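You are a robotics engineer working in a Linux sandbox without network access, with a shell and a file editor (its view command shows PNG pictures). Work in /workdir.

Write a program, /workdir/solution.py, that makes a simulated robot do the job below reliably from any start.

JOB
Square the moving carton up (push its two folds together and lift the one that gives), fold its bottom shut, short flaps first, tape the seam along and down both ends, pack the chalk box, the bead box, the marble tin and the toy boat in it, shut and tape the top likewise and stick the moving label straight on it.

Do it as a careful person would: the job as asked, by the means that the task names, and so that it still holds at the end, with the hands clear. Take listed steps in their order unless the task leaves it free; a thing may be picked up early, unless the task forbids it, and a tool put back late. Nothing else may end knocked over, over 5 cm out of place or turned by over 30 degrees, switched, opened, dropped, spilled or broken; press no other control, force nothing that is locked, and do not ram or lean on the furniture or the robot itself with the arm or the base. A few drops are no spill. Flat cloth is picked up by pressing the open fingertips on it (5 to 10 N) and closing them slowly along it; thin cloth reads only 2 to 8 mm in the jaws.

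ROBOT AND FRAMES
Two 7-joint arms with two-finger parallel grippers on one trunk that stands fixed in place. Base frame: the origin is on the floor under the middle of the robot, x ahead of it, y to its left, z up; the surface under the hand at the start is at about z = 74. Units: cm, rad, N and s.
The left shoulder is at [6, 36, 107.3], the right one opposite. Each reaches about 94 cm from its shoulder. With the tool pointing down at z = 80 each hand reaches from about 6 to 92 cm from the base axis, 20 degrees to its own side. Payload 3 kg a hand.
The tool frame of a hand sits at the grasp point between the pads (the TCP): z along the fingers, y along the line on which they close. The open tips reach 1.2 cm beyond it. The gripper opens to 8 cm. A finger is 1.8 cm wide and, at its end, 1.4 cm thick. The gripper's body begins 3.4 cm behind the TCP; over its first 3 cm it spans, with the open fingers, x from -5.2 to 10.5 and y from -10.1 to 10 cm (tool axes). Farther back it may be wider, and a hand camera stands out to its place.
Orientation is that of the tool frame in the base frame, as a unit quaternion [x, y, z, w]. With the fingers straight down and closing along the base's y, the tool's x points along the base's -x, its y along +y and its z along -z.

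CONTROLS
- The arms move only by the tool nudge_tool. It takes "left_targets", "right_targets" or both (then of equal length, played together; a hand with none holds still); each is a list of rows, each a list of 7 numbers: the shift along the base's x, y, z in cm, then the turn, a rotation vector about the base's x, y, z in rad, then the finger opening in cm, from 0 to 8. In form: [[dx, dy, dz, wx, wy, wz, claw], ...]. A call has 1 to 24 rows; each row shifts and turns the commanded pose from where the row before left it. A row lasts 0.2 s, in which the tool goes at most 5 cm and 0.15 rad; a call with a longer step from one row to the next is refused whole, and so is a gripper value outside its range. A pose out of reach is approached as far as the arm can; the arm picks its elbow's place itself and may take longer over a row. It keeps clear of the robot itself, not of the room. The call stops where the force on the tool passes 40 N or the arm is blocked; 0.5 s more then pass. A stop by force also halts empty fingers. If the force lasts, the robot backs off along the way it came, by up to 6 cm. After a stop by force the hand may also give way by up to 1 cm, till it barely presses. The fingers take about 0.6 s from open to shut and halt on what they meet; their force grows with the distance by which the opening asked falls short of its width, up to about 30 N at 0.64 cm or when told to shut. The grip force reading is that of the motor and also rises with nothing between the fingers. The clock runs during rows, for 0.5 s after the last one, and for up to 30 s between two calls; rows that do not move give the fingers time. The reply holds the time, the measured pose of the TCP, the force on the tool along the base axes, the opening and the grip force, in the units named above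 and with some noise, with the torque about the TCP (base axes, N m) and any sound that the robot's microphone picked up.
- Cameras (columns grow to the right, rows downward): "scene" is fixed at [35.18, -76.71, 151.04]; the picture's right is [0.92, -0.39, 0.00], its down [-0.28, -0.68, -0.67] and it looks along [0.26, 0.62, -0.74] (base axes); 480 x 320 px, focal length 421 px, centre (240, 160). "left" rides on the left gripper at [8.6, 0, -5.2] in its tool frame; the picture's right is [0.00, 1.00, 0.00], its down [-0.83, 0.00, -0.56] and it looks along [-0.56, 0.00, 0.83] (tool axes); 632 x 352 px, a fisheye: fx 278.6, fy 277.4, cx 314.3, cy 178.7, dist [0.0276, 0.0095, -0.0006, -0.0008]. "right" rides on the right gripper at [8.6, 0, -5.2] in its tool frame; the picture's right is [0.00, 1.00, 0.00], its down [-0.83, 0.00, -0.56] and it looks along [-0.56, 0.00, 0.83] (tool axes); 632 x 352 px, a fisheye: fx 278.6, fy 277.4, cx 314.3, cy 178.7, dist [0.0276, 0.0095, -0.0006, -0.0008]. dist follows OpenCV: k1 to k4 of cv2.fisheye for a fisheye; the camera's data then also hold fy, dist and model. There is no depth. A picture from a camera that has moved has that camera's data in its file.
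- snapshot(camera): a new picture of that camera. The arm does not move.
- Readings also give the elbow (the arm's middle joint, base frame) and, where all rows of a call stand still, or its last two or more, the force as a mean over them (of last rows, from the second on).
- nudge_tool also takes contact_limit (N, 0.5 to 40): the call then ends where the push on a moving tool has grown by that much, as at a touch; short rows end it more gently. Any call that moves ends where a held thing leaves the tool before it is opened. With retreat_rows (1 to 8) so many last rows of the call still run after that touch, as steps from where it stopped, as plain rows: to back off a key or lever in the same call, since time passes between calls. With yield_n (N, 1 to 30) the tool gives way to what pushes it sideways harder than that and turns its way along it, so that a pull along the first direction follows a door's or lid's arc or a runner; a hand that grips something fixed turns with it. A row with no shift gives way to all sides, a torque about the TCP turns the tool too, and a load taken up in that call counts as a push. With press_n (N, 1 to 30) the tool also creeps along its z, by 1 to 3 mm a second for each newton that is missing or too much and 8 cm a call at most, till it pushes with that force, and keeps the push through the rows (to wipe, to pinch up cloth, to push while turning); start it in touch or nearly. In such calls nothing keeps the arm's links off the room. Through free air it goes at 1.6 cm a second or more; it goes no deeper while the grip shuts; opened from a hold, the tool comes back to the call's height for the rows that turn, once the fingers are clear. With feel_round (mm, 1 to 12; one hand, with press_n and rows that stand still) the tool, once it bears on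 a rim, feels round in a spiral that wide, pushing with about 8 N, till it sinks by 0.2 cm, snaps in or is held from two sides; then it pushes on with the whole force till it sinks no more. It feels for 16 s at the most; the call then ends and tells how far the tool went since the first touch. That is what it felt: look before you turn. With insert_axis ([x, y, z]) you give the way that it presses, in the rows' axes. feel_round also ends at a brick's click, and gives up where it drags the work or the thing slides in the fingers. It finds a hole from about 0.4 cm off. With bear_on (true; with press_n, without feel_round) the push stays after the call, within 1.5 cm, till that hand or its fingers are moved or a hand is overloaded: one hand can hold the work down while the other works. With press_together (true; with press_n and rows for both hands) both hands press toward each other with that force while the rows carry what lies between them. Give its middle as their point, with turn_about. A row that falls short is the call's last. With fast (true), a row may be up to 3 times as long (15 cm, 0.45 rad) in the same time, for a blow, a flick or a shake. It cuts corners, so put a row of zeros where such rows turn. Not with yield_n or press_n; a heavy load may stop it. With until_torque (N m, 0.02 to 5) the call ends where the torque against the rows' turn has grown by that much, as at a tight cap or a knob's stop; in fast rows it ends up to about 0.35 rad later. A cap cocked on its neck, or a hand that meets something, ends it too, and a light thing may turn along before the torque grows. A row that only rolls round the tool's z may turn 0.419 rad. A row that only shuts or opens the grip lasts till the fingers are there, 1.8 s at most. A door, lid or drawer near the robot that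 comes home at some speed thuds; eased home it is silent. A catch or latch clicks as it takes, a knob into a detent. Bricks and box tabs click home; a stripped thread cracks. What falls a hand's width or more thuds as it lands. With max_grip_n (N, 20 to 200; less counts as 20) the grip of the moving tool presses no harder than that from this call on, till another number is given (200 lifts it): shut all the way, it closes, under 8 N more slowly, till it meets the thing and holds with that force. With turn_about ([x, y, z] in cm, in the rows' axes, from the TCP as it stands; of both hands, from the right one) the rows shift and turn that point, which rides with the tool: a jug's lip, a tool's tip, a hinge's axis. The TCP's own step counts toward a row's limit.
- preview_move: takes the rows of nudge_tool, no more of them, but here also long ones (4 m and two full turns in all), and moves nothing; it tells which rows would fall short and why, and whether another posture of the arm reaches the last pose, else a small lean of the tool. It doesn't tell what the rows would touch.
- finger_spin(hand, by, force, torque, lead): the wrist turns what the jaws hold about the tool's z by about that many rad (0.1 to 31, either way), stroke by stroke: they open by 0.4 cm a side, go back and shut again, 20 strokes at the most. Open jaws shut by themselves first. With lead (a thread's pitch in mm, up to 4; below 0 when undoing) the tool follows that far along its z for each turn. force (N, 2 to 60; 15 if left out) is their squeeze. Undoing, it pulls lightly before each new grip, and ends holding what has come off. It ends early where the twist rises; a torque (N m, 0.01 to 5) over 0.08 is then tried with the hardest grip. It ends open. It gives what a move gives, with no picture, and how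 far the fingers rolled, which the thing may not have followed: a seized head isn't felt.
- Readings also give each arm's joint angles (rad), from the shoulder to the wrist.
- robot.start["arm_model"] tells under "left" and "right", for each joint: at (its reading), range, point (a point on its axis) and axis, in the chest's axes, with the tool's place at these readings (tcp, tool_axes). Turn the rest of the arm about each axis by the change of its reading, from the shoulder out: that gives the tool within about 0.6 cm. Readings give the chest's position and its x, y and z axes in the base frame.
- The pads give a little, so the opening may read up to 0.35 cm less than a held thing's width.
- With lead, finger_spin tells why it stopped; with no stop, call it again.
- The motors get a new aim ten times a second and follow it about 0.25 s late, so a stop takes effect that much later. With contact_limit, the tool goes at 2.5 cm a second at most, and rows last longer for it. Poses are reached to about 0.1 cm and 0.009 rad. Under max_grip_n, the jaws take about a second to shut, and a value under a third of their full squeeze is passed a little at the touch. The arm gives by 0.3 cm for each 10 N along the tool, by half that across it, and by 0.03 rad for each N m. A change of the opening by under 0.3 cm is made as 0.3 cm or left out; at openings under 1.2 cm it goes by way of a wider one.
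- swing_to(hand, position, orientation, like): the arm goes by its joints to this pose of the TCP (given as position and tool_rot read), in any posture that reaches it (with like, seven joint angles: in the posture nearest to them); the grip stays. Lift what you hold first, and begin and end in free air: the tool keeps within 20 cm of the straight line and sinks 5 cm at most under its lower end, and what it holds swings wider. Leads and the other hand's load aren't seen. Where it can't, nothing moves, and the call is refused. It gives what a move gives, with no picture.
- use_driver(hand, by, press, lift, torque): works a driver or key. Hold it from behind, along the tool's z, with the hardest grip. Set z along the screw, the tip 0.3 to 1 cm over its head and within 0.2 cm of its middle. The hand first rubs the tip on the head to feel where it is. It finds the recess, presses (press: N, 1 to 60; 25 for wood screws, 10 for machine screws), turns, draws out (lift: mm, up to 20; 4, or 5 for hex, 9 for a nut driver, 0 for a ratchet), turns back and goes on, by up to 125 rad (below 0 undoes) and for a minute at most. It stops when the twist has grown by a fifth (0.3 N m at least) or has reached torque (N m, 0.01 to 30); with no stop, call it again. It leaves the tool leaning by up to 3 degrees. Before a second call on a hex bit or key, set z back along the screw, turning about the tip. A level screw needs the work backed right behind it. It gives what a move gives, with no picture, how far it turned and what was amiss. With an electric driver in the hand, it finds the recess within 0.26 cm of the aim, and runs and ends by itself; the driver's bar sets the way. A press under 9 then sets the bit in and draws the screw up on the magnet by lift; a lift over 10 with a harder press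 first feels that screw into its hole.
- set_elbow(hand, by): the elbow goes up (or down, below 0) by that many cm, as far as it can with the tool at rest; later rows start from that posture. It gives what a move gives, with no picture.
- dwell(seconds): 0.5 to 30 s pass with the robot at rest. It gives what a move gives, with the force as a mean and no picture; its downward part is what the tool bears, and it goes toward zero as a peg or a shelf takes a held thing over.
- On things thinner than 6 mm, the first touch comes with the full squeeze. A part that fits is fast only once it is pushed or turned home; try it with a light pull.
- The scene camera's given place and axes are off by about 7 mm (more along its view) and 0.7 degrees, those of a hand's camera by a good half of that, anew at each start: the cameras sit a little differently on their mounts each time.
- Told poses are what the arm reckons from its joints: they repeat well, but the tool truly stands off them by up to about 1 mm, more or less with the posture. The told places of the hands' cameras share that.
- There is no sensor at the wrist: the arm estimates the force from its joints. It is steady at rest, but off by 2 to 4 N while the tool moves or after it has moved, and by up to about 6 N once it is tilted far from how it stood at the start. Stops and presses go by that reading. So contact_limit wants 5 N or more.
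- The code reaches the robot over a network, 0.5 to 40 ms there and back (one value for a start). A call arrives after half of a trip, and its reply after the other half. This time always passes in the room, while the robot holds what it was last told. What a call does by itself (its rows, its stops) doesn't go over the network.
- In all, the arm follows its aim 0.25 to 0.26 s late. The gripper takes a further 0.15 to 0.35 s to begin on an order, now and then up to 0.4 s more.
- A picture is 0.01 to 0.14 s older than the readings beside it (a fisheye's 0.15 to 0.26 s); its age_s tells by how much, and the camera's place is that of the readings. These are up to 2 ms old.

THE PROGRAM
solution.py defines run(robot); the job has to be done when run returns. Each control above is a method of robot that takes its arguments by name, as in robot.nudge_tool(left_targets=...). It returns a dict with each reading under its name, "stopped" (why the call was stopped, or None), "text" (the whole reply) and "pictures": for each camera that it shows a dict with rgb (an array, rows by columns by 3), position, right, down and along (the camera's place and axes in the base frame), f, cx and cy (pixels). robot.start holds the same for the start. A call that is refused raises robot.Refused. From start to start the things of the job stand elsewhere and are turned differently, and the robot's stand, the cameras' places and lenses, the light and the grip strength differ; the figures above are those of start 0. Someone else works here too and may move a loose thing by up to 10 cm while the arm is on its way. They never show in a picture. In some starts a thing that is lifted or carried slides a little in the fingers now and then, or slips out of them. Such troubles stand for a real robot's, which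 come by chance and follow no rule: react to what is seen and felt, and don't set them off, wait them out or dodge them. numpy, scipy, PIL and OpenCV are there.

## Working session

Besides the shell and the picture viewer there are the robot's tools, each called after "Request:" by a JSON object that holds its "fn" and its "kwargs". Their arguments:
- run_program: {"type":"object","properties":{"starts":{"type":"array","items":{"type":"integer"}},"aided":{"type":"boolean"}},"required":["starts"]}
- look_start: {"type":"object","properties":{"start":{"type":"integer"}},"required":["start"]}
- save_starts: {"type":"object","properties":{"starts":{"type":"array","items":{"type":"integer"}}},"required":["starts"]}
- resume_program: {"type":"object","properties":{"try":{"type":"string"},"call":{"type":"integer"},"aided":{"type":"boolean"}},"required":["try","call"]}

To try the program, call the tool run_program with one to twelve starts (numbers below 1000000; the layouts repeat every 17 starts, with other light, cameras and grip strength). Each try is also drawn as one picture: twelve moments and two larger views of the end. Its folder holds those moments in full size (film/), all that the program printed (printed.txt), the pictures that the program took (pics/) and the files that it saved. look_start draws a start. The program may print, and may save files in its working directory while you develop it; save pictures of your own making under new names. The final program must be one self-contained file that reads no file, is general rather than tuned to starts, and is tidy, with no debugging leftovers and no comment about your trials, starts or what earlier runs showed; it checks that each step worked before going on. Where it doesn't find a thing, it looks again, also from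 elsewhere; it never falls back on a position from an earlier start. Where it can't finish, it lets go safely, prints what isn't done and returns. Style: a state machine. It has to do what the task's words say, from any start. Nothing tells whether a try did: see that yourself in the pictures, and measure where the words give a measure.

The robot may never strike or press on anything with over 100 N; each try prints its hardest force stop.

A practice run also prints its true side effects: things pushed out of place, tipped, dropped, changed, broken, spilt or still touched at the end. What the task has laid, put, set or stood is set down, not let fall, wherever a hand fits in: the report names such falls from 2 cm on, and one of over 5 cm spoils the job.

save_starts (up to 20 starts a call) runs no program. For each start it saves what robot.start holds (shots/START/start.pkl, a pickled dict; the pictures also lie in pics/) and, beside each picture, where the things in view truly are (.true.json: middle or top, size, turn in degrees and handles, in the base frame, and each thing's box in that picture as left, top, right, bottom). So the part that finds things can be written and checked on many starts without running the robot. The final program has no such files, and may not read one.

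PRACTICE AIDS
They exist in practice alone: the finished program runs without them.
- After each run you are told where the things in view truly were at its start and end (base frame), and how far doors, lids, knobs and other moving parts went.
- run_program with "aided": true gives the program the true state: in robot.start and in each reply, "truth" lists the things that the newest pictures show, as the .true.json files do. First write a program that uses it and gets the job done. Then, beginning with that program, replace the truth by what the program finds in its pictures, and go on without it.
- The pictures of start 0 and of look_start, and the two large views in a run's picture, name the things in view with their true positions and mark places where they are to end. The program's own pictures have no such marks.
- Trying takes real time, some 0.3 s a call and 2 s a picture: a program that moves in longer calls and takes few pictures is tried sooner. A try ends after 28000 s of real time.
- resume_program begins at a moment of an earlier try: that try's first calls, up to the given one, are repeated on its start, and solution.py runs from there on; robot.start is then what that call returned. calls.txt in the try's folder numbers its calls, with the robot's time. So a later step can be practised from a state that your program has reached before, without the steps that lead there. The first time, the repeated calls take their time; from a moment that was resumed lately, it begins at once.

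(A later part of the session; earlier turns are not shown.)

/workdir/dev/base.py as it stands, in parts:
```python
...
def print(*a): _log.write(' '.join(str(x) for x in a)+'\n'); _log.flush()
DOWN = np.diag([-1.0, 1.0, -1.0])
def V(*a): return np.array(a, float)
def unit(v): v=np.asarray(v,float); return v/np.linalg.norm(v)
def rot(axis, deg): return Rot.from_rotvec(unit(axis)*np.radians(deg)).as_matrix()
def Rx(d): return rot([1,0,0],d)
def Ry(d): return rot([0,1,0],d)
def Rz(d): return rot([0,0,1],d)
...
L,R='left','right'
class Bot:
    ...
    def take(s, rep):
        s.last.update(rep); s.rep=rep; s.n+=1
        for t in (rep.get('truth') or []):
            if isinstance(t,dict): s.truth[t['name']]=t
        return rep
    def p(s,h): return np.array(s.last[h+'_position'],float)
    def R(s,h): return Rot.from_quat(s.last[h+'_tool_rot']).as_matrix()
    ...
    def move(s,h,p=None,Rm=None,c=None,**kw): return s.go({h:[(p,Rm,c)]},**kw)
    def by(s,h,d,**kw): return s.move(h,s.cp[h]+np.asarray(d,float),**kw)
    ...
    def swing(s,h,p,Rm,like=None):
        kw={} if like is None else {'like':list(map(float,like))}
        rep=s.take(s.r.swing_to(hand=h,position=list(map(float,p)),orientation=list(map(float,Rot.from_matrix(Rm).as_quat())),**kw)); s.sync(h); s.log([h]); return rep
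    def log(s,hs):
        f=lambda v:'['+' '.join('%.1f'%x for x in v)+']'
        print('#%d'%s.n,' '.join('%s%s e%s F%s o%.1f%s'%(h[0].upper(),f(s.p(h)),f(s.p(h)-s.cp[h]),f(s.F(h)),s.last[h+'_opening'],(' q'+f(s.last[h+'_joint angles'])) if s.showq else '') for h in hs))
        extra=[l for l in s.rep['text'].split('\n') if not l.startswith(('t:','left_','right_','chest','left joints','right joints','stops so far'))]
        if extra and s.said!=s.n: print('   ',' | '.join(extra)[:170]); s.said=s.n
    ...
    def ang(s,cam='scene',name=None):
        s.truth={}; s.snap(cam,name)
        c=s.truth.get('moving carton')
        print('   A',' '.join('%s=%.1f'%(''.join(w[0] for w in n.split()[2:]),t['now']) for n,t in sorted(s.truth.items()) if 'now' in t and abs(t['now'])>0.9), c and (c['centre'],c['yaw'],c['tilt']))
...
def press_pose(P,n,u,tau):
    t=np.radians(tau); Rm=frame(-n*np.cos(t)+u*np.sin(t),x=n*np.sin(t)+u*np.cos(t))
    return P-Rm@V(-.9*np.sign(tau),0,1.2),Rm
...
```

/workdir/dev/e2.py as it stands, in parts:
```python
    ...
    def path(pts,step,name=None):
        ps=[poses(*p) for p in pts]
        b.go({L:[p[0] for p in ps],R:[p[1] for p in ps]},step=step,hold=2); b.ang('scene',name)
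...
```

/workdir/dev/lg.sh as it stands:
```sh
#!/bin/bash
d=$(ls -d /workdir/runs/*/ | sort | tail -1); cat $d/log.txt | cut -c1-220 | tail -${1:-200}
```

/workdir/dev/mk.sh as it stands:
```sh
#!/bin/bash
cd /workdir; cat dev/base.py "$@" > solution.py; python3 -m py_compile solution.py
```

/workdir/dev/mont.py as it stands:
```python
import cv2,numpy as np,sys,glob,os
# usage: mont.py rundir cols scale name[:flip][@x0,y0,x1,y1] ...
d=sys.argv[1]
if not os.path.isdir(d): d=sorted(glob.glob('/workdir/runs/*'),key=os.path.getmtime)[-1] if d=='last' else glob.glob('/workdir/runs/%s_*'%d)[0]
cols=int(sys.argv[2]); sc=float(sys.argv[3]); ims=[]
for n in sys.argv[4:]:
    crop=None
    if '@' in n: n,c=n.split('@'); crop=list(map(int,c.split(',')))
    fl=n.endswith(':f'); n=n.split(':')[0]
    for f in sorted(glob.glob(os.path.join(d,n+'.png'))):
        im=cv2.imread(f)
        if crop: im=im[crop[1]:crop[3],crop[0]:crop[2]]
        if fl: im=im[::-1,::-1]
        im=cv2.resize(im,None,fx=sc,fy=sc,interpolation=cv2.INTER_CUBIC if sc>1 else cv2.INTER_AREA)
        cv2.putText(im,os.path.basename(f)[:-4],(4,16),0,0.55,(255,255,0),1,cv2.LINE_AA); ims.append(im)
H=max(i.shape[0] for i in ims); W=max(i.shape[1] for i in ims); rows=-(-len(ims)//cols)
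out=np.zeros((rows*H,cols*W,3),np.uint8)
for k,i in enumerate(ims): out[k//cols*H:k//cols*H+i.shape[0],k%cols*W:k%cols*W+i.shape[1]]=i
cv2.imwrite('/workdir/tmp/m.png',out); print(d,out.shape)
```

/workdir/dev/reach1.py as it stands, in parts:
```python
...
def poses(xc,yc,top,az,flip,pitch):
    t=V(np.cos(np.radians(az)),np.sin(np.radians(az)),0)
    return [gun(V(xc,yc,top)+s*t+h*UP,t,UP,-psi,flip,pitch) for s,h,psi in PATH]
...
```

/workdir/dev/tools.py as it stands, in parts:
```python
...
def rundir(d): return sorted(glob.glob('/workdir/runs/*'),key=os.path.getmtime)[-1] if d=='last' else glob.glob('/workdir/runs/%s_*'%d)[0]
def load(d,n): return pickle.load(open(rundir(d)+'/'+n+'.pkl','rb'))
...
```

View /workdir/tmp/m.png

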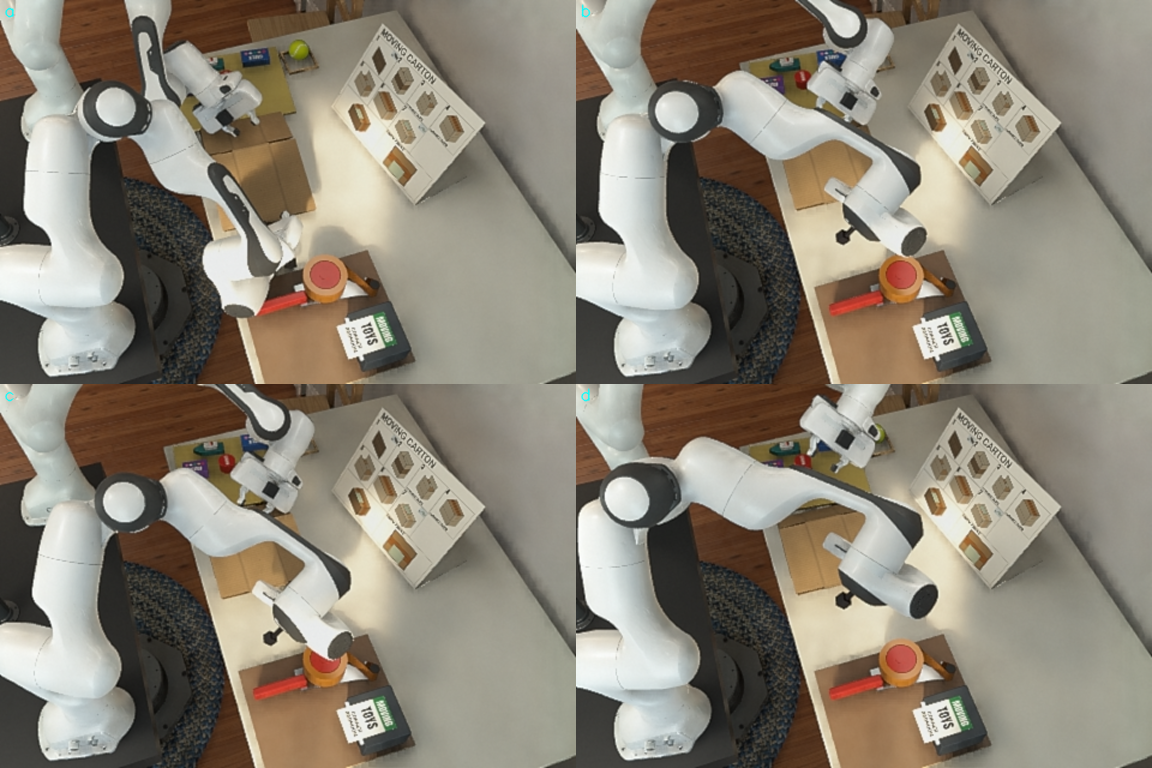

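```bash
cd /workdir; cat >> dev/base.py <<'E'
QLO=V(-2.86,-1.73,-2.86,0.1,-2.86,-0.58,-3.65); QHI=V(2.86,1.73,2.86,3.04,2.86,3.12,2.08)
SH={L:V(6,36,107.3),R:V(6,-36,107.3)}
def _rz(a):
    c,s=np.cos(a),np.sin(a); o=np.zeros_like(c); return np.moveaxis(np.array([[c,-s,o],[s,c,o],[o,o,o+1]]),(0,1),(-2,-1))
def _ry(a):
    c,s=np.cos(a),np.sin(a); o=np.zeros_like(c); return np.moveaxis(np.array([[c,o,s],[o,o+1,o],[-s,o,c]]),(0,1),(-2,-1))
ELB,FORE,TOOL=V(8.25,0,31.6),V(-8.25,0,38.4),V(-8.8,0,20.7)
def all_ik(h,p,Rm,n=120):
    q7=np.linspace(QLO[6],QHI[6],n); R6=Rm@_rz(-q7); W=p-SH[h]-R6@TOOL
    c=((W*W).sum(1)-ELB@ELB-FORE@FORE)/(2*np.linalg.norm(ELB)*np.linalg.norm(FORE))
    with np.errstate(invalid='ignore',divide='ignore'):
        q4=.467+np.arccos(c); W4=_ry(-q4)@ELB+FORE; W6=np.einsum('nji,nj->ni',R6,W); s5=np.arcsin(-W6[:,1]/W4[:,0]); out=[]
        for q5 in (s5,(2*np.pi-s5)%(2*np.pi)-np.pi):
            q6=(np.arctan2(W4[:,0]*np.cos(q5),W4[:,2])-np.arctan2(W6[:,0],W6[:,2])+2)%(2*np.pi)-2
            R3=R6@_ry(-q6)@_rz(-q5)@_ry(-q4)
            for sg in (1,-1):
                out.append(np.stack([np.arctan2(sg*R3[:,1,2],sg*R3[:,0,2]),sg*np.arccos(R3[:,2,2]),np.arctan2(sg*R3[:,2,1],-sg*R3[:,2,0]),q4,q5,q6,q7],1))
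        Q=np.concatenate(out); return Q[((Q>QLO)&(Q<QHI)).all(1)]
def fk(h,q):
    q=np.asarray(q,float); R1=_rz(q[...,0]); R2=R1@_ry(q[...,1]); R3=R2@_rz(q[...,2]); R4=R3@_ry(q[...,3]); R5=R4@_rz(q[...,4]); R6=R5@_ry(q[...,5])
    E=SH[h]+R3@ELB; W=E+R4@FORE; return W+R6@TOOL,R6@_rz(q[...,6]),E,W,(R1,R2,R3,R4,R5,R6)
def jac(h,q):
    p,Rm,E,W,(R1,R2,R3,R4,R5,R6)=fk(h,q); A=np.array([R1[:,2],R2[:,1],R3[:,2],R4[:,1],R5[:,2],R6[:,1],R6[:,2]]); P=np.array([SH[h]]*3+[E,W,W,p])
    return p,Rm,np.vstack([np.cross(A,p-P).T,A.T])
def margin(Q): return np.minimum(Q-QLO,QHI-Q).min(-1)
E
python3 - <<'E'
import sys; sys.path.insert(0,'/workdir/dev')
from tools import *
q=V(0.335,-0.099,0.093,2.164,0.01,1.077,0.421); p,Rm,*_=fk(R,q); print(p,Rm)
Q=all_ik(R,p,Rm); print(len(Q)); P,RR,*_=fk(R,Q); print(np.abs(P-p).max(),np.abs(RR-Rm).max())
E
cat > dev/e1.py <<'E'
def run(robot):
    b=Bot(robot); b.showq=True; H=[]
    def rec(tag): H.append((tag,b.p(R),b.R(R),np.array(b.last['right_joint angles']),b.last['t']))
    def step(tag,p,Rm,n):
        p0,R0=b.cp[R].copy(),b.cR[R].copy(); rv=Rot.from_matrix(Rm@R0.T).as_rotvec()
        for i in range(1,n+1):
            b.move(R,p0+(p-p0)*i/n,Rot.from_rotvec(rv*i/n).as_matrix()@R0,log=i==n); rec(tag)
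    b.move(L,V(45,55,110))
    rec('start')
    b.by(R,V(0,0,0),hold=20); rec('hold')
    b.take(robot.set_elbow(hand=R,by=-8)); b.log([R]); rec('elbow')
    b.by(R,V(0,0,0),hold=20); rec('hold')
    step('a',V(65,-14,100),DOWN,3)
    step('b',V(52.9,-14.5,107.9),DOWN,3)
    step('c',V(70,0,105),Rx(75)@DOWN,6)
    step('d',V(40,0,105),Rx(75)@DOWN,6)
    step('e',V(70,0,105),Rx(75)@DOWN,1)
    step('f',V(40,0,105),Rx(75)@DOWN,1)
    step('g',V(55,0,105),Rx(75)@DOWN,3)
    step('h',V(55,0,105),Rz(-60)@Rx(75)@DOWN,6)
    step('i',V(55,0,105),Rx(75)@DOWN,6)
    step('j',V(55,-10,100),DOWN,6)
    step('k',V(55,-10,100),Ry(-60)@DOWN,6)
    pickle.dump(H,open('H.pkl','wb'))
E
dev/mk.sh dev/e1.py
```

```text
[ 52.89 -14.47 107.88] [[-1. -0. -0.]
 [-0.  1. -0.]
 [ 0. -0. -1.]]
72
6.999616684133514e-05 1.4751654758837773e-15
```

Request:
{"fn": "run_program", "kwargs": {"starts": [5]}}

```text
start 5: the program ran to its end; ended at 62 s after 51 calls; force stops 0; side effects: none; picture: runs/020_start5/film.png
truly, at the start (base frame, cm): moving carton middle [53.4, -5.2, 74.2], turned -92.0 degrees; chalk box middle [66.5, 39.9, 76.4], turned 172.0 degrees; moving carton inside top [48.9, -5.1, 81.8], turned -92.0 degrees; bead box middle [44.7, 33.2, 76.8], turned 172.0 degrees; marble tin middle [54.9, 32.6, 76.8], turned 85.0 degrees; toy boat middle [51.0, 41.6, 77.0], turned 171.0 degrees; moving label middle [63.4, -58.9, 82.6], turned -91.0 degrees; moving carton back top flap middle [61.8, -20.5, 75.1], turned to 0.0 degrees (shut 90.0, open 0.0); moving carton back wall middle [52.9, -20.2, 75.1], turned to 178.0 degrees (shut 90.0, open 0.0); red tape gun middle [56.6, -42.5, 78.0], turned -1.0 degrees; moving carton back bottom flap middle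 [44.0, -20.0, 75.1], turned to 0.0 degrees (shut 90.0, open 0.0); moving carton front top flap middle [62.2, -5.5, 74.2], turned to 0.0 degrees (shut 90.0, open 0.0); small yellow play board middle [56.1, 31.1, 74.5], turned 85.0 degrees; moving carton left top flap middle [62.0, -2.0, 74.8], turned to 0.0 degrees (shut 90.0, open 0.0); moving carton left wall middle [53.5, -1.7, 74.8], turned to 2.0 degrees (shut 90.0, open 0.0); small brown play board middle [56.6, -51.0, 74.5], turned -91.0 degrees
truly, at the end (base frame, cm): moving carton middle [53.4, -5.2, 74.2], turned -92.0 degrees; chalk box middle [66.5, 39.9, 76.4], turned 172.0 degrees; moving carton inside top [48.9, -5.1, 81.8], turned -92.0 degrees; bead box middle [44.7, 33.2, 76.8], turned 172.0 degrees; marble tin middle [54.9, 32.6, 76.8], turned 85.0 degrees; toy boat middle [51.0, 41.6, 77.0], turned 171.0 degrees; moving label middle [63.4, -58.9, 82.6], turned -91.0 degrees; moving carton left wall middle [53.5, -1.7, 74.8], turned to 2.0 degrees (shut 90.0, open 0.0); moving carton back wall middle [52.9, -20.2, 75.1], turned to 178.0 degrees (shut 90.0, open 0.0); moving carton front top flap middle [62.2, -5.5, 74.2], turned to 0.0 degrees (shut 90.0, open 0.0); moving carton left top flap middle [62.0, -2.0, 74.8], turned to 0.0 degrees (shut 90.0, open 0.0); moving carton back top flap middle [61.8, -20.5, 75.1], turned to 0.0 degrees (shut 90.0, open 0.0); moving carton front bottom flap middle [44.5, -5.0, 74.2], turned to 0.0 degrees (shut 90.0, open 0.0); moving carton left bottom flap middle [45.0, -1.5, 74.8], turned to 0.0 degrees (shut 90.0, open 0.0); moving carton back bottom flap middle [44.0, -20.0, 75.1], turned to 0.0 degrees (shut 90.0, open 0.0); red tape gun middle [56.6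, -42.5, 78.0], turned -1.0 degrees
truly, parts that move: moving carton back top flap turns from 90 (shut) to 0 (open) degrees: 0 at the start, 0 to 0 on the way, 0 at the end; moving carton back wall turns from 90 (shut) to 0 (open) degrees: 178 at the start, 178 to 178 on the way, 178 at the end; moving carton back bottom flap turns from 90 (shut) to 0 (open) degrees: 0 at the start, 0 to 0 on the way, 0 at the end; moving carton front top flap turns from 90 (shut) to 0 (open) degrees: 0 at the start, 0 to 0 on the way, 0 at the end; moving carton left top flap turns from 90 (shut) to 0 (open) degrees: 0 at the start, 0 to 0 on the way, 0 at the end; moving carton left wall turns from 90 (shut) to 0 (open) degrees: 2 at the start, 2 to 2 on the way, 2 at the end; moving carton front bottom flap turns from 90 (shut) to 0 (open) degrees: 0 at the start, 0 to 0 on the way, 0 at the end; moving carton left bottom flap turns from 90 (shut) to 0 (open) degrees: 0 at the start, 0 to 0 on the way, 0 at the end
```

```bash
cd /workdir; dev/lg.sh; python3 - <<'E'
import sys; sys.path.insert(0,'/workdir/dev')
from tools import *
H=pickle.load(open(rundir('last')+'/H.pkl','rb'))
def follow(q,p,Rm,n=20):
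    p0,R0,*_=fk(R,q); rv=Rot.from_matrix(Rm@R0.T).as_rotvec()
    for i in list(range(1,n+1))+[n]*3:
        x,X,J=jac(R,q); e=np.r_[p0+(p-p0)*i/n-x,Rot.from_matrix(Rot.from_rotvec(rv*i/n).as_matrix()@R0@X.T).as_rotvec()]
        q=q+np.linalg.pinv(J)@e
    return q
for a,b in zip(H,H[1:]):
    p,Rm,E,*_=fk(R,b[3]); q=follow(a[3],p,Rm); J=jac(R,b[3])[2]; N=np.linalg.svd(J)[2][-1]; N=N*np.sign(N[0])
    print(b[0],b[3],'null dev %.3f'%(N@(b[3]-q)),'N',N,'E',E.round())
E
```

```text
#1 L[45.0 54.9 110.0] e[0.0 -0.1 0.0] F[1.1 1.5 0.9] o8.0 q[-0.1 -0.4 -0.3 2.4 -0.1 1.1 -0.4]
#2 R[64.4 -25.4 99.7] e[0.0 -0.0 0.0] F[0.3 0.4 1.0] o8.0 q[0.1 0.2 0.1 2.0 -0.0 0.9 0.2]
#3 R[64.4 -25.4 99.7] e[0.0 -0.0 -0.0] F[0.8 1.5 0.4] o8.0 q[-1.0 0.8 1.4 1.9 -0.8 1.2 0.7]
#4 R[64.4 -25.4 99.7] e[0.0 -0.0 -0.0] F[0.1 1.7 1.0] o8.0 q[-1.0 0.8 1.4 1.9 -0.8 1.2 0.7]
#7 R[65.0 -14.3 99.9] e[0.0 -0.3 -0.1] F[1.3 1.4 1.2] o8.0 q[-0.7 0.8 1.3 1.8 -0.8 1.2 0.9]
#10 R[52.9 -14.5 107.9] e[0.0 0.0 0.0] F[0.0 2.7 1.1] o8.0 q[-1.2 0.7 1.8 2.1 -0.7 1.3 0.9]
#16 R[70.0 0.1 105.0] e[0.0 0.1 0.0] F[-1.1 -0.4 1.1] o8.0 q[-0.7 1.6 1.6 1.7 -0.5 0.6 0.4]
#22 R[40.1 0.1 105.1] e[0.1 0.1 0.1] F[1.7 -1.4 0.2] o8.0 q[-1.1 1.2 1.5 2.8 -0.4 -0.1 0.5]
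#23 R[70.1 0.1 105.1] e[0.1 0.1 0.1] F[0.3 -1.0 2.9] o8.0 q[-0.7 1.5 1.5 1.7 -0.3 0.6 0.3]
#24 R[40.0 0.0 105.0] e[0.0 0.0 -0.0] F[-0.3 0.3 1.6] o8.0 q[-1.1 1.2 1.5 2.8 -0.4 -0.1 0.5]
#27 R[55.0 0.1 105.0] e[0.0 0.1 0.0] F[-0.3 -1.0 0.5] o8.0 q[-0.9 1.4 1.5 2.3 -0.4 0.2 0.4]
#33 R[55.0 0.0 105.1] e[0.0 0.0 0.0] F[-0.5 0.4 1.2] o8.0 q[-0.8 1.1 1.5 2.5 0.0 -0.6 0.5]
    right hand out of reach, approached as far as the arm can: row 1 (row 1: joint 6 at its end (1 is at the shoulder); short by 0.0 cm and 0.14 rad)
#39 R[54.9 -0.0 105.0] e[-0.1 -0.0 0.0] F[-0.7 -0.2 1.2] o8.0 q[-0.9 1.3 1.5 2.3 -0.2 0.2 0.3]
#45 R[55.0 -9.9 100.0] e[0.0 0.1 -0.0] F[-0.3 1.7 1.2] o8.0 q[-0.7 0.3 1.3 2.1 -0.4 1.0 0.8]
#51 R[55.0 -10.0 99.9] e[-0.0 -0.0 -0.1] F[-0.2 1.7 0.0] o8.0 q[-1.1 -0.8 1.7 2.6 -0.1 -0.4 1.0]
hold [ 0.11  0.21  0.08  1.99 -0.02  0.94  0.2 ] null dev 0.000 N [ 0.67 -0.01 -0.71  0.    0.18 -0.   -0.13] E [ 21. -34. 136.]
elbow [-1.02  0.78  1.42  1.94 -0.84  1.21  0.72] null dev -1.632 N [ 0.11 -0.57 -0.36  0.06  0.55 -0.38 -0.29] E [ 25. -51. 129.]
hold [-1.01  0.78  1.42  1.94 -0.84  1.21  0.72] null dev 0.001 N [ 0.11 -0.57 -0.36  0.06  0.55 -0.38 -0.29] E [ 25. -51. 129.]
a [-0.92  0.79  1.39  1.9  -0.84  1.22  0.77] null dev -0.008 N [ 0.13 -0.56 -0.38  0.06  0.55 -0.37 -0.29] E [ 27. -50. 129.]
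a [-0.81  0.79  1.36  1.85 -0.83  1.22  0.81] null dev 0.022 N [ 0.15 -0.55 -0.41  0.06  0.55 -0.36 -0.28] E [ 28. -48. 128.]
a [-0.71  0.81  1.33  1.79 -0.84  1.25  0.86] null dev -0.020 N [ 0.16 -0.53 -0.44  0.06  0.55 -0.35 -0.27] E [ 30. -46. 128.]
b [-0.84  0.74  1.46  1.92 -0.79  1.25  0.89] null dev 0.002 N [ 0.08 -0.58 -0.34  0.06  0.55 -0.36 -0.31] E [ 27. -47. 130.]
b [-1.    0.68  1.62  2.03 -0.73  1.25  0.91] null dev -0.024 N [ 0.07  0.62  0.19 -0.06 -0.56  0.37  0.35] E [ 23. -48. 132.]
b [-1.16  0.69  1.81  2.12 -0.7   1.29  0.95] null dev 0.010 N [ 0.26  0.61  0.   -0.06 -0.53  0.36  0.37] E [ 21. -50. 133.]
c [-1.09  0.79  1.72  2.09 -0.68  1.14  0.91] null dev -0.012 N [ 0.15  0.6   0.1  -0.06 -0.59  0.34  0.38] E [ 23. -51. 130.]
c [-1.02  0.92  1.65  2.05 -0.67  0.99  0.87] null dev 0.012 N [ 0.07  0.57  0.17 -0.07 -0.62  0.32  0.38] E [ 26. -53. 127.]
c [-0.95  1.06  1.58  2.   -0.65  0.85  0.8 ] null dev -0.013 N [ 0.02  0.53  0.19 -0.07 -0.66  0.29  0.39] E [ 29. -53. 123.]
c [-0.87  1.22  1.54  1.94 -0.61  0.73  0.71] null dev 0.015 N [ 0.   -0.49 -0.21  0.07  0.69 -0.26 -0.41] E [ 31. -53. 118.]
c [-0.79  1.41  1.54  1.84 -0.6   0.65  0.59] null dev 0.018 N [ 0.    0.46  0.22 -0.07 -0.71  0.23  0.41] E [ 34. -52. 112.]
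c [-0.69  1.55  1.55  1.74 -0.46  0.58  0.39] null dev -0.125 N [ 0.    0.42  0.22 -0.06 -0.74  0.17  0.44] E [ 36. -50. 108.]
d [-0.79  1.48  1.52  1.96 -0.4   0.44  0.39] null dev 0.117 N [ 0.01 -0.38 -0.11  0.05  0.76 -0.14 -0.5 ] E [ 34. -53. 110.]
d [-0.87  1.44  1.51  2.15 -0.41  0.34  0.42] null dev 0.014 N [ 0.01 -0.33 -0.04  0.06  0.76 -0.12 -0.53] E [ 32. -55. 111.]
d [-0.94  1.4   1.51  2.31 -0.41  0.23  0.45] null dev 0.013 N [ 0.   -0.27  0.03  0.06  0.77 -0.11 -0.56] E [ 31. -56. 112.]
d [-1.    1.35  1.51  2.47 -0.42  0.12  0.48] null dev -0.010 N [ 0.    0.2  -0.09 -0.06 -0.77  0.08  0.59] E [ 30. -58. 114.]
d [-1.04  1.3   1.52  2.62 -0.42  0.02  0.51] null dev -0.008 N [ 0.01  0.11 -0.13 -0.06 -0.77  0.06  0.6 ] E [ 28. -58. 115.]
d [-1.07  1.24  1.54  2.75 -0.42 -0.1   0.54] null dev -0.004 N [ 0.02  0.02 -0.17 -0.06 -0.77  0.02  0.61] E [ 28. -58. 117.]
e [-0.69  1.5   1.53  1.74 -0.35  0.56  0.33] null dev -0.003 N [ 0.01 -0.41 -0.21  0.05  0.75 -0.13 -0.46] E [ 36. -50. 109.]
f [-1.07  1.24  1.55  2.76 -0.37 -0.1   0.5 ] null dev -0.075 N [ 0.02  0.01 -0.17 -0.06 -0.77  0.02  0.61] E [ 28. -58. 117.]
g [-1.04  1.3   1.53  2.62 -0.37  0.02  0.47] null dev -0.003 N [ 0.01  0.11 -0.14 -0.06 -0.77  0.05  0.6 ] E [ 29. -58. 115.]
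g [-1.    1.36  1.51  2.47 -0.41  0.13  0.48] null dev 0.064 N [ 0.    0.2  -0.09 -0.06 -0.77  0.08  0.58] E [ 30. -58. 114.]
g [-0.94  1.4   1.51  2.31 -0.39  0.24  0.44] null dev 0.009 N [ 0.   -0.27  0.03  0.06  0.77 -0.1  -0.56] E [ 31. -56. 112.]
h [-0.92  1.27  1.47  2.4  -0.38 -0.05  0.54] null dev -0.001 N [ 0.01  0.08 -0.11 -0.06 -0.76  0.04  0.63] E [ 31. -55. 116.]
h [-0.86  1.11  1.43  2.45 -0.31 -0.33  0.61] null dev 0.002 N [ 0.04 -0.14 -0.19 -0.05 -0.69 -0.03  0.68] E [ 31. -53. 120.]
h [-0.78  1.06  1.47  2.49  0.02 -0.57  0.45] null dev -0.305 N [ 0.04 -0.32 -0.23  0.   -0.58  0.    0.71] E [ 32. -50. 122.]
h [-0.78  1.05  1.47  2.49  0.02 -0.57  0.45] null dev -0.000 N [ 0.04 -0.32 -0.23  0.   -0.58  0.01  0.71] E [ 32. -50. 122.]
h [-0.78  1.05  1.47  2.49  0.02 -0.57  0.45] null dev 0.001 N [ 0.04 -0.32 -0.23  0.   -0.58  0.    0.71] E [ 32. -50. 122.]
h [-0.78  1.05  1.47  2.49  0.02 -0.57  0.45] null dev 0.000 N [ 0.04 -0.32 -0.23  0.   -0.58  0.    0.71] E [ 32. -50. 122.]
i [-0.83  1.11  1.48  2.49 -0.04 -0.45  0.42] null dev 0.001 N [ 0.03 -0.23 -0.21 -0.01 -0.64 -0.01  0.7 ] E [ 31. -52. 121.]
i [-0.87  1.15  1.49  2.47 -0.09 -0.33  0.4 ] null dev 0.003 N [ 0.02 -0.14 -0.18 -0.02 -0.7  -0.01  0.68] E [ 31. -53. 120.]
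i [-0.9   1.2   1.5   2.44 -0.13 -0.18  0.37] null dev 0.002 N [ 0.01 -0.03 -0.15 -0.02 -0.74  0.    0.65] E [ 31. -54. 118.]
i [-0.93  1.26  1.51  2.41 -0.16 -0.06  0.34] null dev -0.000 N [ 0.    0.07 -0.12 -0.03 -0.76  0.01  0.63] E [ 31. -55. 117.]
i [-0.94  1.3   1.51  2.37 -0.17  0.08  0.3 ] null dev -0.001 N [ 0.   -0.16  0.09  0.03  0.78 -0.03 -0.6 ] E [ 31. -56. 115.]
i [-0.94  1.33  1.52  2.33 -0.18  0.2   0.27] null dev 0.000 N [ 0.01 -0.24  0.05  0.03  0.78 -0.04 -0.58] E [ 31. -56. 114.]
j [-0.97  1.1   1.52  2.33 -0.17  0.29  0.38] null dev 0.006 N [ 0.01 -0.28  0.04  0.02  0.77 -0.05 -0.56] E [ 29. -55. 121.]
j [-1.    0.9   1.53  2.3  -0.21  0.41  0.49] null dev -0.035 N [ 0.01 -0.35  0.    0.03  0.76 -0.07 -0.54] E [ 26. -52. 127.]
j [-1.    0.71  1.52  2.27 -0.22  0.54  0.57] null dev 0.006 N [ 0.02 -0.41 -0.04  0.03  0.74 -0.08 -0.52] E [ 24. -49. 131.]
j [-0.98  0.55  1.5   2.23 -0.25  0.67  0.63] null dev 0.008 N [ 0.05 -0.46 -0.1   0.03  0.72 -0.11 -0.5 ] E [ 22. -45. 134.]
j [-0.9   0.41  1.42  2.18 -0.29  0.81  0.69] null dev 0.012 N [ 0.16 -0.49 -0.25  0.04  0.67 -0.13 -0.46] E [ 21. -42. 136.]
j [-0.74  0.34  1.28  2.12 -0.39  0.96  0.76] null dev 0.013 N [ 0.37 -0.44 -0.47  0.04  0.54 -0.16 -0.37] E [ 21. -39. 136.]
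k [-0.85  0.21  1.37  2.24 -0.43  0.74  0.81] null dev -0.035 N [ 0.35 -0.42 -0.41  0.04  0.59 -0.16 -0.4 ] E [ 17. -37. 138.]
k [-0.96  0.04  1.46  2.36 -0.42  0.5   0.84] null dev 0.021 N [ 0.54 -0.27 -0.54  0.04  0.48 -0.1  -0.33] E [ 14. -33. 139.]
k [-0.98 -0.2   1.48  2.46 -0.24  0.25  0.77] null dev -0.150 N [ 0.07  0.26 -0.15 -0.04 -0.77  0.06  0.56] E [ 10. -27. 138.]
k [-1.03 -0.37  1.53  2.54 -0.25  0.02  0.86] null dev -0.003 N [ 0.01 -0.11  0.11  0.04  0.78 -0.03 -0.61] E [  7. -22. 137.]
k [-1.08 -0.58  1.6   2.6  -0.19 -0.21  0.95] null dev 0.001 N [ 0.01  0.06  0.15  0.03  0.74  0.   -0.65] E [  5. -17. 134.]
k [-1.11 -0.81  1.66  2.63 -0.09 -0.39  1.04] null dev -0.003 N [ 0.02 -0.19 -0.2  -0.01 -0.69 -0.01  0.67] E [  3. -11. 128.]
```

```bash
cd /workdir; cat >> dev/base.py <<'E'
def dense(poses,step=4,turn=.25):
    out=[poses[0][:2]]
    for a,b in zip(poses,poses[1:]):
        p,A,q,B=a[0],a[1],b[0],b[1]
        rv=Rot.from_matrix(B@A.T).as_rotvec(); n=max(1,int(np.ceil(max(np.linalg.norm(q-p)/step,np.linalg.norm(rv)/turn))))
        out+=[(p+(q-p)*i/n,Rot.from_rotvec(rv*i/n).as_matrix()@A) for i in range(1,n+1)]
    return out
def follow(h,Q,poses):
    """Joint paths (steps x N x 7) that the arm takes along the poses from the postures Q, and their worst miss."""
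    out=[]; miss=np.zeros(len(Q))
    for p,Rm in dense(poses,3,.12):
        for it in range(3):
            x,X,E,W,(R1,R2,R3,R4,R5,R6)=fk(h,Q)
            e=np.c_[(p-x)/30,Rot.from_matrix(Rm@X.transpose(0,2,1)).as_rotvec()]
            if it==2: miss=np.maximum(miss,np.linalg.norm(e,axis=1)); break
            A=np.stack([R1[...,2],R2[...,1],R3[...,2],R4[...,1],R5[...,2],R6[...,1],R6[...,2]],1); S=np.broadcast_to(SH[h],E.shape)
            Jt=np.concatenate([np.cross(A,x[:,None]-np.stack([S,S,S,E,W,W,x],1))/30,A],2)
            Q=Q+(Jt@np.linalg.solve(Jt.transpose(0,2,1)@Jt+1e-4*np.eye(6),e[...,None]))[...,0]
        out.append(Q)
    return np.array(out),miss
def postures(h,poses,n=120):
    Q=all_ik(h,*poses[0][:2],n)
    if not len(Q): return None
    T,miss=follow(h,Q,poses); m=margin(T).min(0)-20*miss
    _,_,E,W,_=fk(h,T); side=1 if h==L else -1
    low=np.minimum(E[...,2].min(0)-92,W[...,2].min(0)-86)/20; inner=((side*E[...,1]).min(0)-18)/20
    score=np.minimum(np.minimum(m,low),inner); o=np.argsort(-score)
    return score[o],T[:,o]
E
sed -i '/^def dense/,/^    return out/d' dev/tools.py
cat >> dev/tools.py <<'E'
def show(tag,h,poses,k=1):
    r=postures(h,poses)
    if r is None: print(tag,h,'none'); return
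    s,T=r; seen=[]
    for i in range(len(s)):
        if any(np.abs(T[0,i]-x).max()<1.2 for x in seen): continue
        seen.append(T[0,i]); _,_,E,W,_=fk(h,T[:,i]); f=lambda v:'['+' '.join('%4.1f'%x for x in v)+']'
        print(tag,h[0],'s%5.2f'%s[i],f(T[0,i]),'->',f(T[-1,i]),'E',E[0].round(),E[-1].round(),'Wz %.0f'%W[:,2].min())
        if len(seen)>=k: break
E
cat > tmp/t.py <<'E'
import sys; sys.path.insert(0,'/workdir/dev')
from tools import *
for beta in (15,30,45):
  for xc in (48,58,70):
    for h,sg in ((L,1),(R,-1)):
        n=V(0,sg,0); ps=[]
        for a,z in ((0,83),(0,86),(30,91),(60,91),(90,91),(90,86.5)):
            ps.append(press_pose(V(xc,2,z)+11.35*n,n,Ry(a-beta)@V(0,0,-1),45))
        show('b%d x%d'%(beta,xc),h,ps)
E
python3 tmp/t.py
```

```text
b15 x48 l s 0.36 [-2.2 -0.9  2.2  2.6  0.7 -0.2  1.3] -> [-2.2 -1.3  2.0  2.0 -0.0  1.3  0.7] E [ 27.  55. 123.] [ 30.  57. 113.] Wz 93
b15 x48 r s 0.54 [ 0.1  0.3  0.4  2.5  1.8  0.5 -3.0] -> [-0.1  0.7  0.3  1.9  0.8  1.6 -1.2] E [ 23. -32. 135.] [ 33. -36. 126.] Wz 98
b15 x58 l s 0.45 [ 0.9  1.0 -1.1  2.4  0.3  0.0  1.6] -> [ 0.6  1.2 -1.0  1.6 -0.2  1.5  0.8] E [ 29.  55. 121.] [ 35.  50. 113.] Wz 95
b15 x58 r s 0.54 [-0.3  0.6  0.7  2.2  1.4  0.3 -2.8] -> [-0.2  1.0  0.4  1.5  0.7  1.7 -1.0] E [ 29. -37. 130.] [ 36. -38. 119.] Wz 97
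b15 x70 l s-0.96 [ 0.9  1.4 -1.1  1.9  0.8  0.4  1.3] -> [ 0.2  1.7 -1.2  0.4  0.0  2.1  0.6] E [ 32.  55. 110.] [ 38.  34. 101.] Wz 93
b15 x70 r s-2.32 [-0.8  1.3  1.1  1.9 -0.7  0.3 -1.2] -> [ 0.1  1.8  1.2  0.0  0.0  2.2 -0.6] E [ 34. -52. 111.] [ 36. -27.  98.] Wz 93
b30 x48 l s 0.17 [-1.9 -1.4  2.1  2.5  2.2  0.3  0.3] -> [-2.0 -1.4  1.9  2.1  0.3  1.2  0.6] E [ 22.  64. 108.] [ 28.  61. 109.] Wz 89
b30 x48 r s 0.29 [ 1.0  0.3 -0.5  2.5  2.2  0.8 -3.4] -> [ 0.7  0.6 -0.5  2.0  1.1  1.7 -1.6] E [ 19. -24. 135.] [ 28. -24. 128.] Wz 102
b30 x58 l s 0.32 [ 0.9  1.0 -1.0  2.4  0.4 -0.3  1.7] -> [ 0.7  1.1 -1.0  1.7 -0.1  1.4  0.9] E [ 30.  54. 119.] [ 34.  51. 116.] Wz 92
b30 x58 r s 0.38 [ 0.5  0.4 -0.1  2.2  2.0  0.7 -3.3] -> [ 0.3  0.8 -0.1  1.6  1.0  1.7 -1.4] E [ 25. -27. 132.] [ 34. -30. 124.] Wz 101
b30 x70 l s 0.30 [ 0.8  1.2 -1.0  2.0  0.4  0.0  1.7] -> [ 0.3  1.4 -0.9  0.8 -0.1  1.8  0.9] E [ 33.  52. 115.] [ 38.  40. 107.] Wz 92
b30 x70 r s 0.45 [ 0.2  0.7  0.2  1.8  1.7  0.5 -3.0] -> [ 0.1  1.3  0.0  0.7  0.9  1.9 -1.1] E [ 31. -30. 127.] [ 38. -33. 108.] Wz 99
b45 x48 l s 0.07 [-1.7 -1.6  2.1  2.5  2.6  0.3  0.3] -> [-2.0 -1.4  1.9  2.2  0.5  1.0  0.7] E [ 19.  65. 101.] [ 26.  62. 110.] Wz 87
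b45 x48 r s 0.06 [-1.3  1.6  1.1  2.4 -2.7  0.4 -0.1] -> [-1.1  1.5  1.3  2.2 -0.5  1.0 -0.6] E [ 22. -64. 101.] [ 28. -60. 108.] Wz 88
b45 x58 l s 0.06 [-2.3 -1.1  2.2  2.5  0.4 -0.5  2.0] -> [-2.4 -1.0  2.1  1.9 -0.1  1.1  1.1] E [ 31.  55. 116.] [ 32.  51. 120.] Wz 90
b45 x58 r s 0.09 [-2.2 -0.5  2.6  2.3  2.4  0.9 -3.6] -> [-2.5 -0.8  2.6  1.7  1.2  1.7 -1.7] E [ 22. -21. 131.] [ 30. -23. 125.] Wz 100
b45 x70 l s 0.15 [-2.4 -1.3  2.2  2.1  0.5 -0.2  1.9] -> [-2.7 -1.3  2.2  1.2 -0.0  1.5  1.0] E [ 33.  53. 112.] [ 37.  44. 112.] Wz 89
b45 x70 r s 0.29 [-0.7  1.3  1.1  2.1  0.0 -0.3 -2.3] -> [-0.3  1.2  0.7  1.2  0.3  1.4 -1.1] E [ 35. -50. 112.] [ 38. -39. 114.] Wz 92
```

```bash
cd /workdir; cat >> dev/base.py <<'E'
def enter(b,h,poses):
    s,T=postures(h,poses); q=np.array(b.last[h+'_joint angles'])
    i=np.argmax(np.minimum(s,.4)-.03*np.abs(T[0]-q).sum(1)); print('   plan',h,'%.2f'%s[i],T[0,i],T[-1,i])
    b.swing(h,*poses[0][:2],like=T[0,i])
E
cat > dev/e1.py <<'E'
def run(robot):
    b=Bot(robot); b.showq=True
    o=V(53.3,-6.8,74); e1,e2,up=Rz(-92).T; th=np.radians(71.4)
    w=np.cos(th)*e1+np.sin(th)*up; n=np.sin(th)*e1-np.cos(th)*up
    mid=o+.35*up+7.5*w
    u=unit(e2*.42-w*.9)
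    def hands(M,c,s,dz=0):
        out={}
        for h,sg in ((L,-1),(R,1)):
            p,Rm=press_pose(mid+1.5*w+sg*(11*e1+.35*n-s*e1),sg*n,u,45)
            out[h]=(c+M@(p-mid)+dz*up,M@Rm,6)
        return out
    def go(seq,**kw): return b.go({h:[x[h] for x in seq] for h in (L,R)},**kw)
    I=np.eye(3); M=rot(e1,-90); end=V(57,-4,74)
    b.go({L:[(b.cp[L]+V(0,6,20),)],R:[(b.cp[R]+V(0,-6,10),)]})
    turn=[hands(rot(e1,-a),end+17*up,.3) for a in (20,45,70,90)]
    seq=[hands(I,mid,-7,12),hands(I,mid,-3),hands(I,mid,0)]+turn+[hands(M,end+12.5*up,.3)]
    for h in (L,R): enter(b,h,[x[h] for x in seq])
    go([hands(I,mid,-3)]); b.ang('scene','a')
    go([hands(I,mid,0)],step=1,hold=2)
    go([hands(I,mid,.3)],step=1,hold=2); b.ang()
    go([hands(I,mid+3*up,.3)],step=1,hold=2); b.ang()
    go(turn,step=2,turn=.1,hold=2); b.ang('scene','b')
    go([hands(M,end+13*up,.3)],step=1,hold=2); b.ang()
    go([hands(M,end+12.5*up,.3)],step=1,hold=2); b.ang()
    go([hands(M,end+12.5*up,-3)],step=1,hold=2); b.ang('scene','c')
    go([hands(M,end+12.5*up,-5,18)]); b.ang('scene','d')
E
dev/mk.sh dev/e1.py
```

```text
(no output)
```

Request:
{"fn": "resume_program", "kwargs": {"try": "018_start5", "call": 38, "aided": true}}

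```text
start 5: the program ran to its end; ended at 144 s after 20 calls; force stops 0; side effects: none; picture: runs/021_start5/film.png
truly, at the start (base frame, cm): moving carton middle [53.4, -5.2, 74.2], turned -92.0 degrees; chalk box middle [66.5, 39.9, 76.4], turned 172.0 degrees; moving carton inside top [48.9, -5.1, 81.8], turned -92.0 degrees; bead box middle [44.7, 33.2, 76.8], turned 172.0 degrees; marble tin middle [54.9, 32.6, 76.8], turned 85.0 degrees; toy boat middle [51.0, 41.6, 77.0], turned 171.0 degrees; moving label middle [63.4, -58.9, 82.6], turned -91.0 degrees; moving carton back top flap middle [61.8, -20.5, 75.1], turned to 0.0 degrees (shut 90.0, open 0.0); moving carton back wall middle [52.9, -20.2, 75.1], turned to 178.0 degrees (shut 90.0, open 0.0); red tape gun middle [56.6, -42.5, 78.0], turned -1.0 degrees; moving carton back bottom flap middle [44.0, -20.0, 75.1], turned to 0.0 degrees (shut 90.0, open 0.0); moving carton front top flap middle [62.2, -5.5, 74.2], turned to 0.0 degrees (shut 90.0, open 0.0); small yellow play board middle [56.1, 31.1, 74.5], turned 85.0 degrees; moving carton left top flap middle [62.0, -2.0, 74.8], turned to 0.0 degrees (shut 90.0, open 0.0); moving carton left wall middle [53.5, -1.7, 74.8], turned to 2.0 degrees (shut 90.0, open 0.0); small brown play board middle [56.6, -51.0, 74.5], turned -91.0 degrees
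truly, at the end (base frame, cm): moving carton middle [55.6, 6.9, 74.2], turned -95.0 degrees; chalk box middle [66.7, 41.9, 76.4], turned 172.0 degrees; moving carton inside top [51.1, 7.3, 81.8], turned -95.0 degrees; bead box middle [45.1, 35.0, 76.8], turned 172.0 degrees; marble tin middle [55.3, 34.6, 76.8], turned 85.0 degrees; toy boat middle [51.2, 43.6, 77.0], turned 171.0 degrees; moving label middle [63.4, -58.9, 82.6], turned -91.0 degrees; moving carton left wall middle [56.1, 12.3, 79.4], turned to 40.8 degrees (shut 90.0, open 0.0); moving carton left top flap middle [64.5, 11.5, 79.3], turned to 1.6 degrees (shut 90.0, open 0.0); moving carton back top flap middle [63.4, -5.2, 84.4], turned to -0.4 degrees (shut 90.0, open 0.0); moving carton back wall middle [54.5, -4.4, 84.4], turned to 139.2 degrees (shut 90.0, open 0.0); moving carton left bottom flap middle [47.6, 13.1, 79.4], turned to 0.0 degrees (shut 90.0, open 0.0); moving carton right top flap middle [62.5, -10.7, 79.0], turned to -1.4 degrees (shut 90.0, open 0.0); moving carton right wall middle [54.0, -9.8, 79.1], turned to 40.8 degrees (shut 90.0, open 0.0); moving carton back bottom flap middle [45.7, -3.6, 84.4], turned to 0.1 degrees (shut 90.0, open 0.0); moving carton right bottom flap middle [45.6, -9.0, 79.1], turned to -0.0 degrees (shut 90.0, open 0.0)
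truly, parts that move: moving carton back top flap turns from 90 (shut) to 0 (open) degrees: 0 at the start, -0.4 to 0.1 on the way, -0.4 at the end; moving carton back wall turns from 90 (shut) to 0 (open) degrees: 178 at the start, 108.6 to 178 on the way, 139.2 at the end; moving carton back bottom flap turns from 90 (shut) to 0 (open) degrees: 0 at the start, 0 to 0.1 on the way, 0.1 at the end; moving carton front top flap turns from 90 (shut) to 0 (open) degrees: 0 at the start, -2.5 to 0.5 on the way, 0 at the end; moving carton left top flap turns from 90 (shut) to 0 (open) degrees: 0 at the start, 0 to 4.4 on the way, 1.6 at the end; moving carton left wall turns from 90 (shut) to 0 (open) degrees: 2 at the start, 2 to 71.4 on the way, 40.8 at the end; moving carton right top flap turns from 90 (shut) to 0 (open) degrees: -0 at the start, -1.4 to -0 on the way, -1.4 at the end; moving carton right bottom flap turns from 90 (shut) to 0 (open) degrees: -0 at the start, -0 to -0 on the way, -0 at the end
```

```bash
cd /workdir; dev/lg.sh;  python3 dev/mont.py last 2 1.0 a b c d
```

```text
#1 L[53.7 15.0 95.9] e[0.0 -0.0 -0.0] F[1.3 -0.2 0.8] o5.0 q[-0.9 0.1 1.2 2.4 0.5 0.6 -1.6] R[52.7 -30.2 96.8] e[-0.1 -0.1 -0.0] F[1.1 2.2 0.5] o5.0 q[0.2 -0.1 -0.1 2.5 0.1 0.8 1.6]
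   plan left 0.34 [ 0.99  0.45 -1.35  2.52  0.4   0.08  1.21] [ 0.26  1.33 -0.89  1.09 -0.08  1.85  0.91]
#2 L[53.8 10.0 95.7] e[0.0 0.0 0.0] F[1.9 2.7 1.6] o5.0 q[2.0 -1.1 -1.6 2.4 -1.5 0.6 -0.5]
   plan right 0.40 [ 1.45 -0.95 -1.63  2.64  0.69  0.37 -2.59] [ 2.42 -0.88 -2.31  1.96  0.61  1.13 -1.08]
#3 R[52.5 -29.4 94.5] e[0.0 0.0 0.0] F[0.7 0.7 2.2] o5.0 q[1.4 -1.0 -1.6 2.6 0.6 0.3 -2.5]
#4 L[53.6 6.0 83.6] e[-0.0 -0.0 -0.0] F[3.6 2.9 4.0] o6.0 q[2.3 -1.3 -1.9 2.3 -1.9 0.5 -0.3] R[52.5 -25.5 82.3] e[-0.0 -0.0 -0.1] F[1.0 0.6 1.7] o6.0 q[1.7 -1.2 -1.9 2.6 0.6 0.1 -2.8]
   A bw=108.6 lw=71.4 rw=71.4 ([53.3, -6.8, 74.2], -92.0, 0)
#6 L[53.6 3.0 83.6] e[0.0 -0.0 -0.0] F[1.4 4.3 2.2] o6.0 q[2.4 -1.3 -1.9 2.2 -1.9 0.6 -0.2] R[52.6 -22.5 82.4] e[-0.0 -0.1 -0.1] F[-0.3 -0.1 1.4] o6.0 q[1.8 -1.3 -1.9 2.6 0.6 0.0 -2.8]
#7 L[53.6 2.9 83.6] e[0.0 0.2 -0.0] F[1.5 8.0 2.6] o6.0 q[2.4 -1.3 -1.9 2.2 -1.9 0.6 -0.2] R[52.7 -22.4 82.4] e[0.0 -0.2 -0.1] F[-0.2 -2.9 1.8] o6.0 q[1.8 -1.3 -1.9 2.6 0.6 0.0 -2.8]
   A bw=110.7 lw=69.3 rw=69.3 ([53.3, -6.8, 74.4], -92.0, 1)
#9 L[53.5 2.8 86.6] e[-0.0 0.1 -0.0] F[2.2 1.7 1.3] o6.0 q[2.3 -1.2 -1.9 2.2 -1.8 0.6 -0.3] R[52.6 -22.2 85.4] e[-0.0 -0.1 -0.1] F[0.8 -0.1 0.5] o6.0 q[1.8 -1.3 -1.9 2.6 0.6 0.0 -2.7]
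   A bw=112.2 fbf=1.2 lw=67.8 rw=67.8 ([53.7, -6.2, 74.9], -92.0, 4)
#11 L[59.6 7.9 91.0] e[-0.0 0.1 -0.1] F[0.2 1.6 -0.5] o6.0 q[2.7 -1.5 -1.8 1.1 -0.2 1.9 -0.7] R[57.5 -17.1 91.0] e[-0.1 -0.0 -0.1] F[-0.1 -0.7 1.0] o6.0 q[2.4 -0.8 -2.2 2.0 0.6 1.2 -1.0]
   A bw=122.7 fbf=1.1 ltf=3.4 lw=57.3 rw=57.3 ([54.8, 3.1, 74.2], -95.0, 0)
#13 L[59.9 8.0 87.4] e[0.3 0.2 0.3] F[-0.3 7.5 12.8] o6.0 q[2.7 -1.6 -1.9 1.1 -0.3 1.9 -0.7] R[57.7 -17.8 87.0] e[0.1 -0.8 -0.1] F[0.8 -15.3 0.9] o6.1 q[2.4 -0.9 -2.3 2.0 0.6 1.1 -1.0]
   A bw=147.1 fbf=1.1 ftf=-1.9 ltf=4.1 lw=32.9 ([55.5, 6.4, 74.3], -95.0, 1)
#15 L[59.9 8.0 86.9] e[0.3 0.2 0.3] F[-0.1 9.1 11.5] o6.0 q[2.7 -1.6 -1.9 1.1 -0.3 1.9 -0.7] R[57.7 -17.8 86.5] e[0.2 -0.8 -0.1] F[-1.8 -14.8 2.1] o6.1 q[2.4 -0.9 -2.3 2.0 0.6 1.1 -1.1]
   A bw=151.0 fbf=1.1 ftf=-2.5 ltf=4.4 lw=29.0 ([55.7, 6.9, 74.4], -95.0, 1)
#17 L[59.8 11.2 86.5] e[0.0 0.0 -0.1] F[-0.1 1.1 0.8] o6.0 q[2.7 -1.6 -1.9 1.1 -0.3 1.9 -0.7] R[57.4 -20.3 86.5] e[-0.1 0.0 -0.1] F[1.5 -1.1 1.4] o6.0 q[2.4 -0.9 -2.3 2.0 0.6 1.2 -1.1]
   A bw=144.3 fbf=1.0 ltf=1.7 lw=35.7 ([55.6, 6.9, 74.2], -95.0, 0)
#19 L[59.8 13.1 104.5] e[0.0 0.0 -0.1] F[0.9 1.9 -1.1] o6.0 q[2.6 -1.4 -1.7 1.2 -0.1 2.0 -0.5] R[57.4 -22.3 104.6] e[0.0 -0.0 -0.0] F[0.5 0.1 1.5] o6.0 q[2.1 -0.5 -2.1 2.0 0.7 1.4 -0.9]
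   A bw=139.2 fbf=1.0 ltf=1.6 lw=40.8 ([55.6, 6.9, 74.2], -95.0, 0)
/workdir/runs/021_start5 (640, 960, 3)
```

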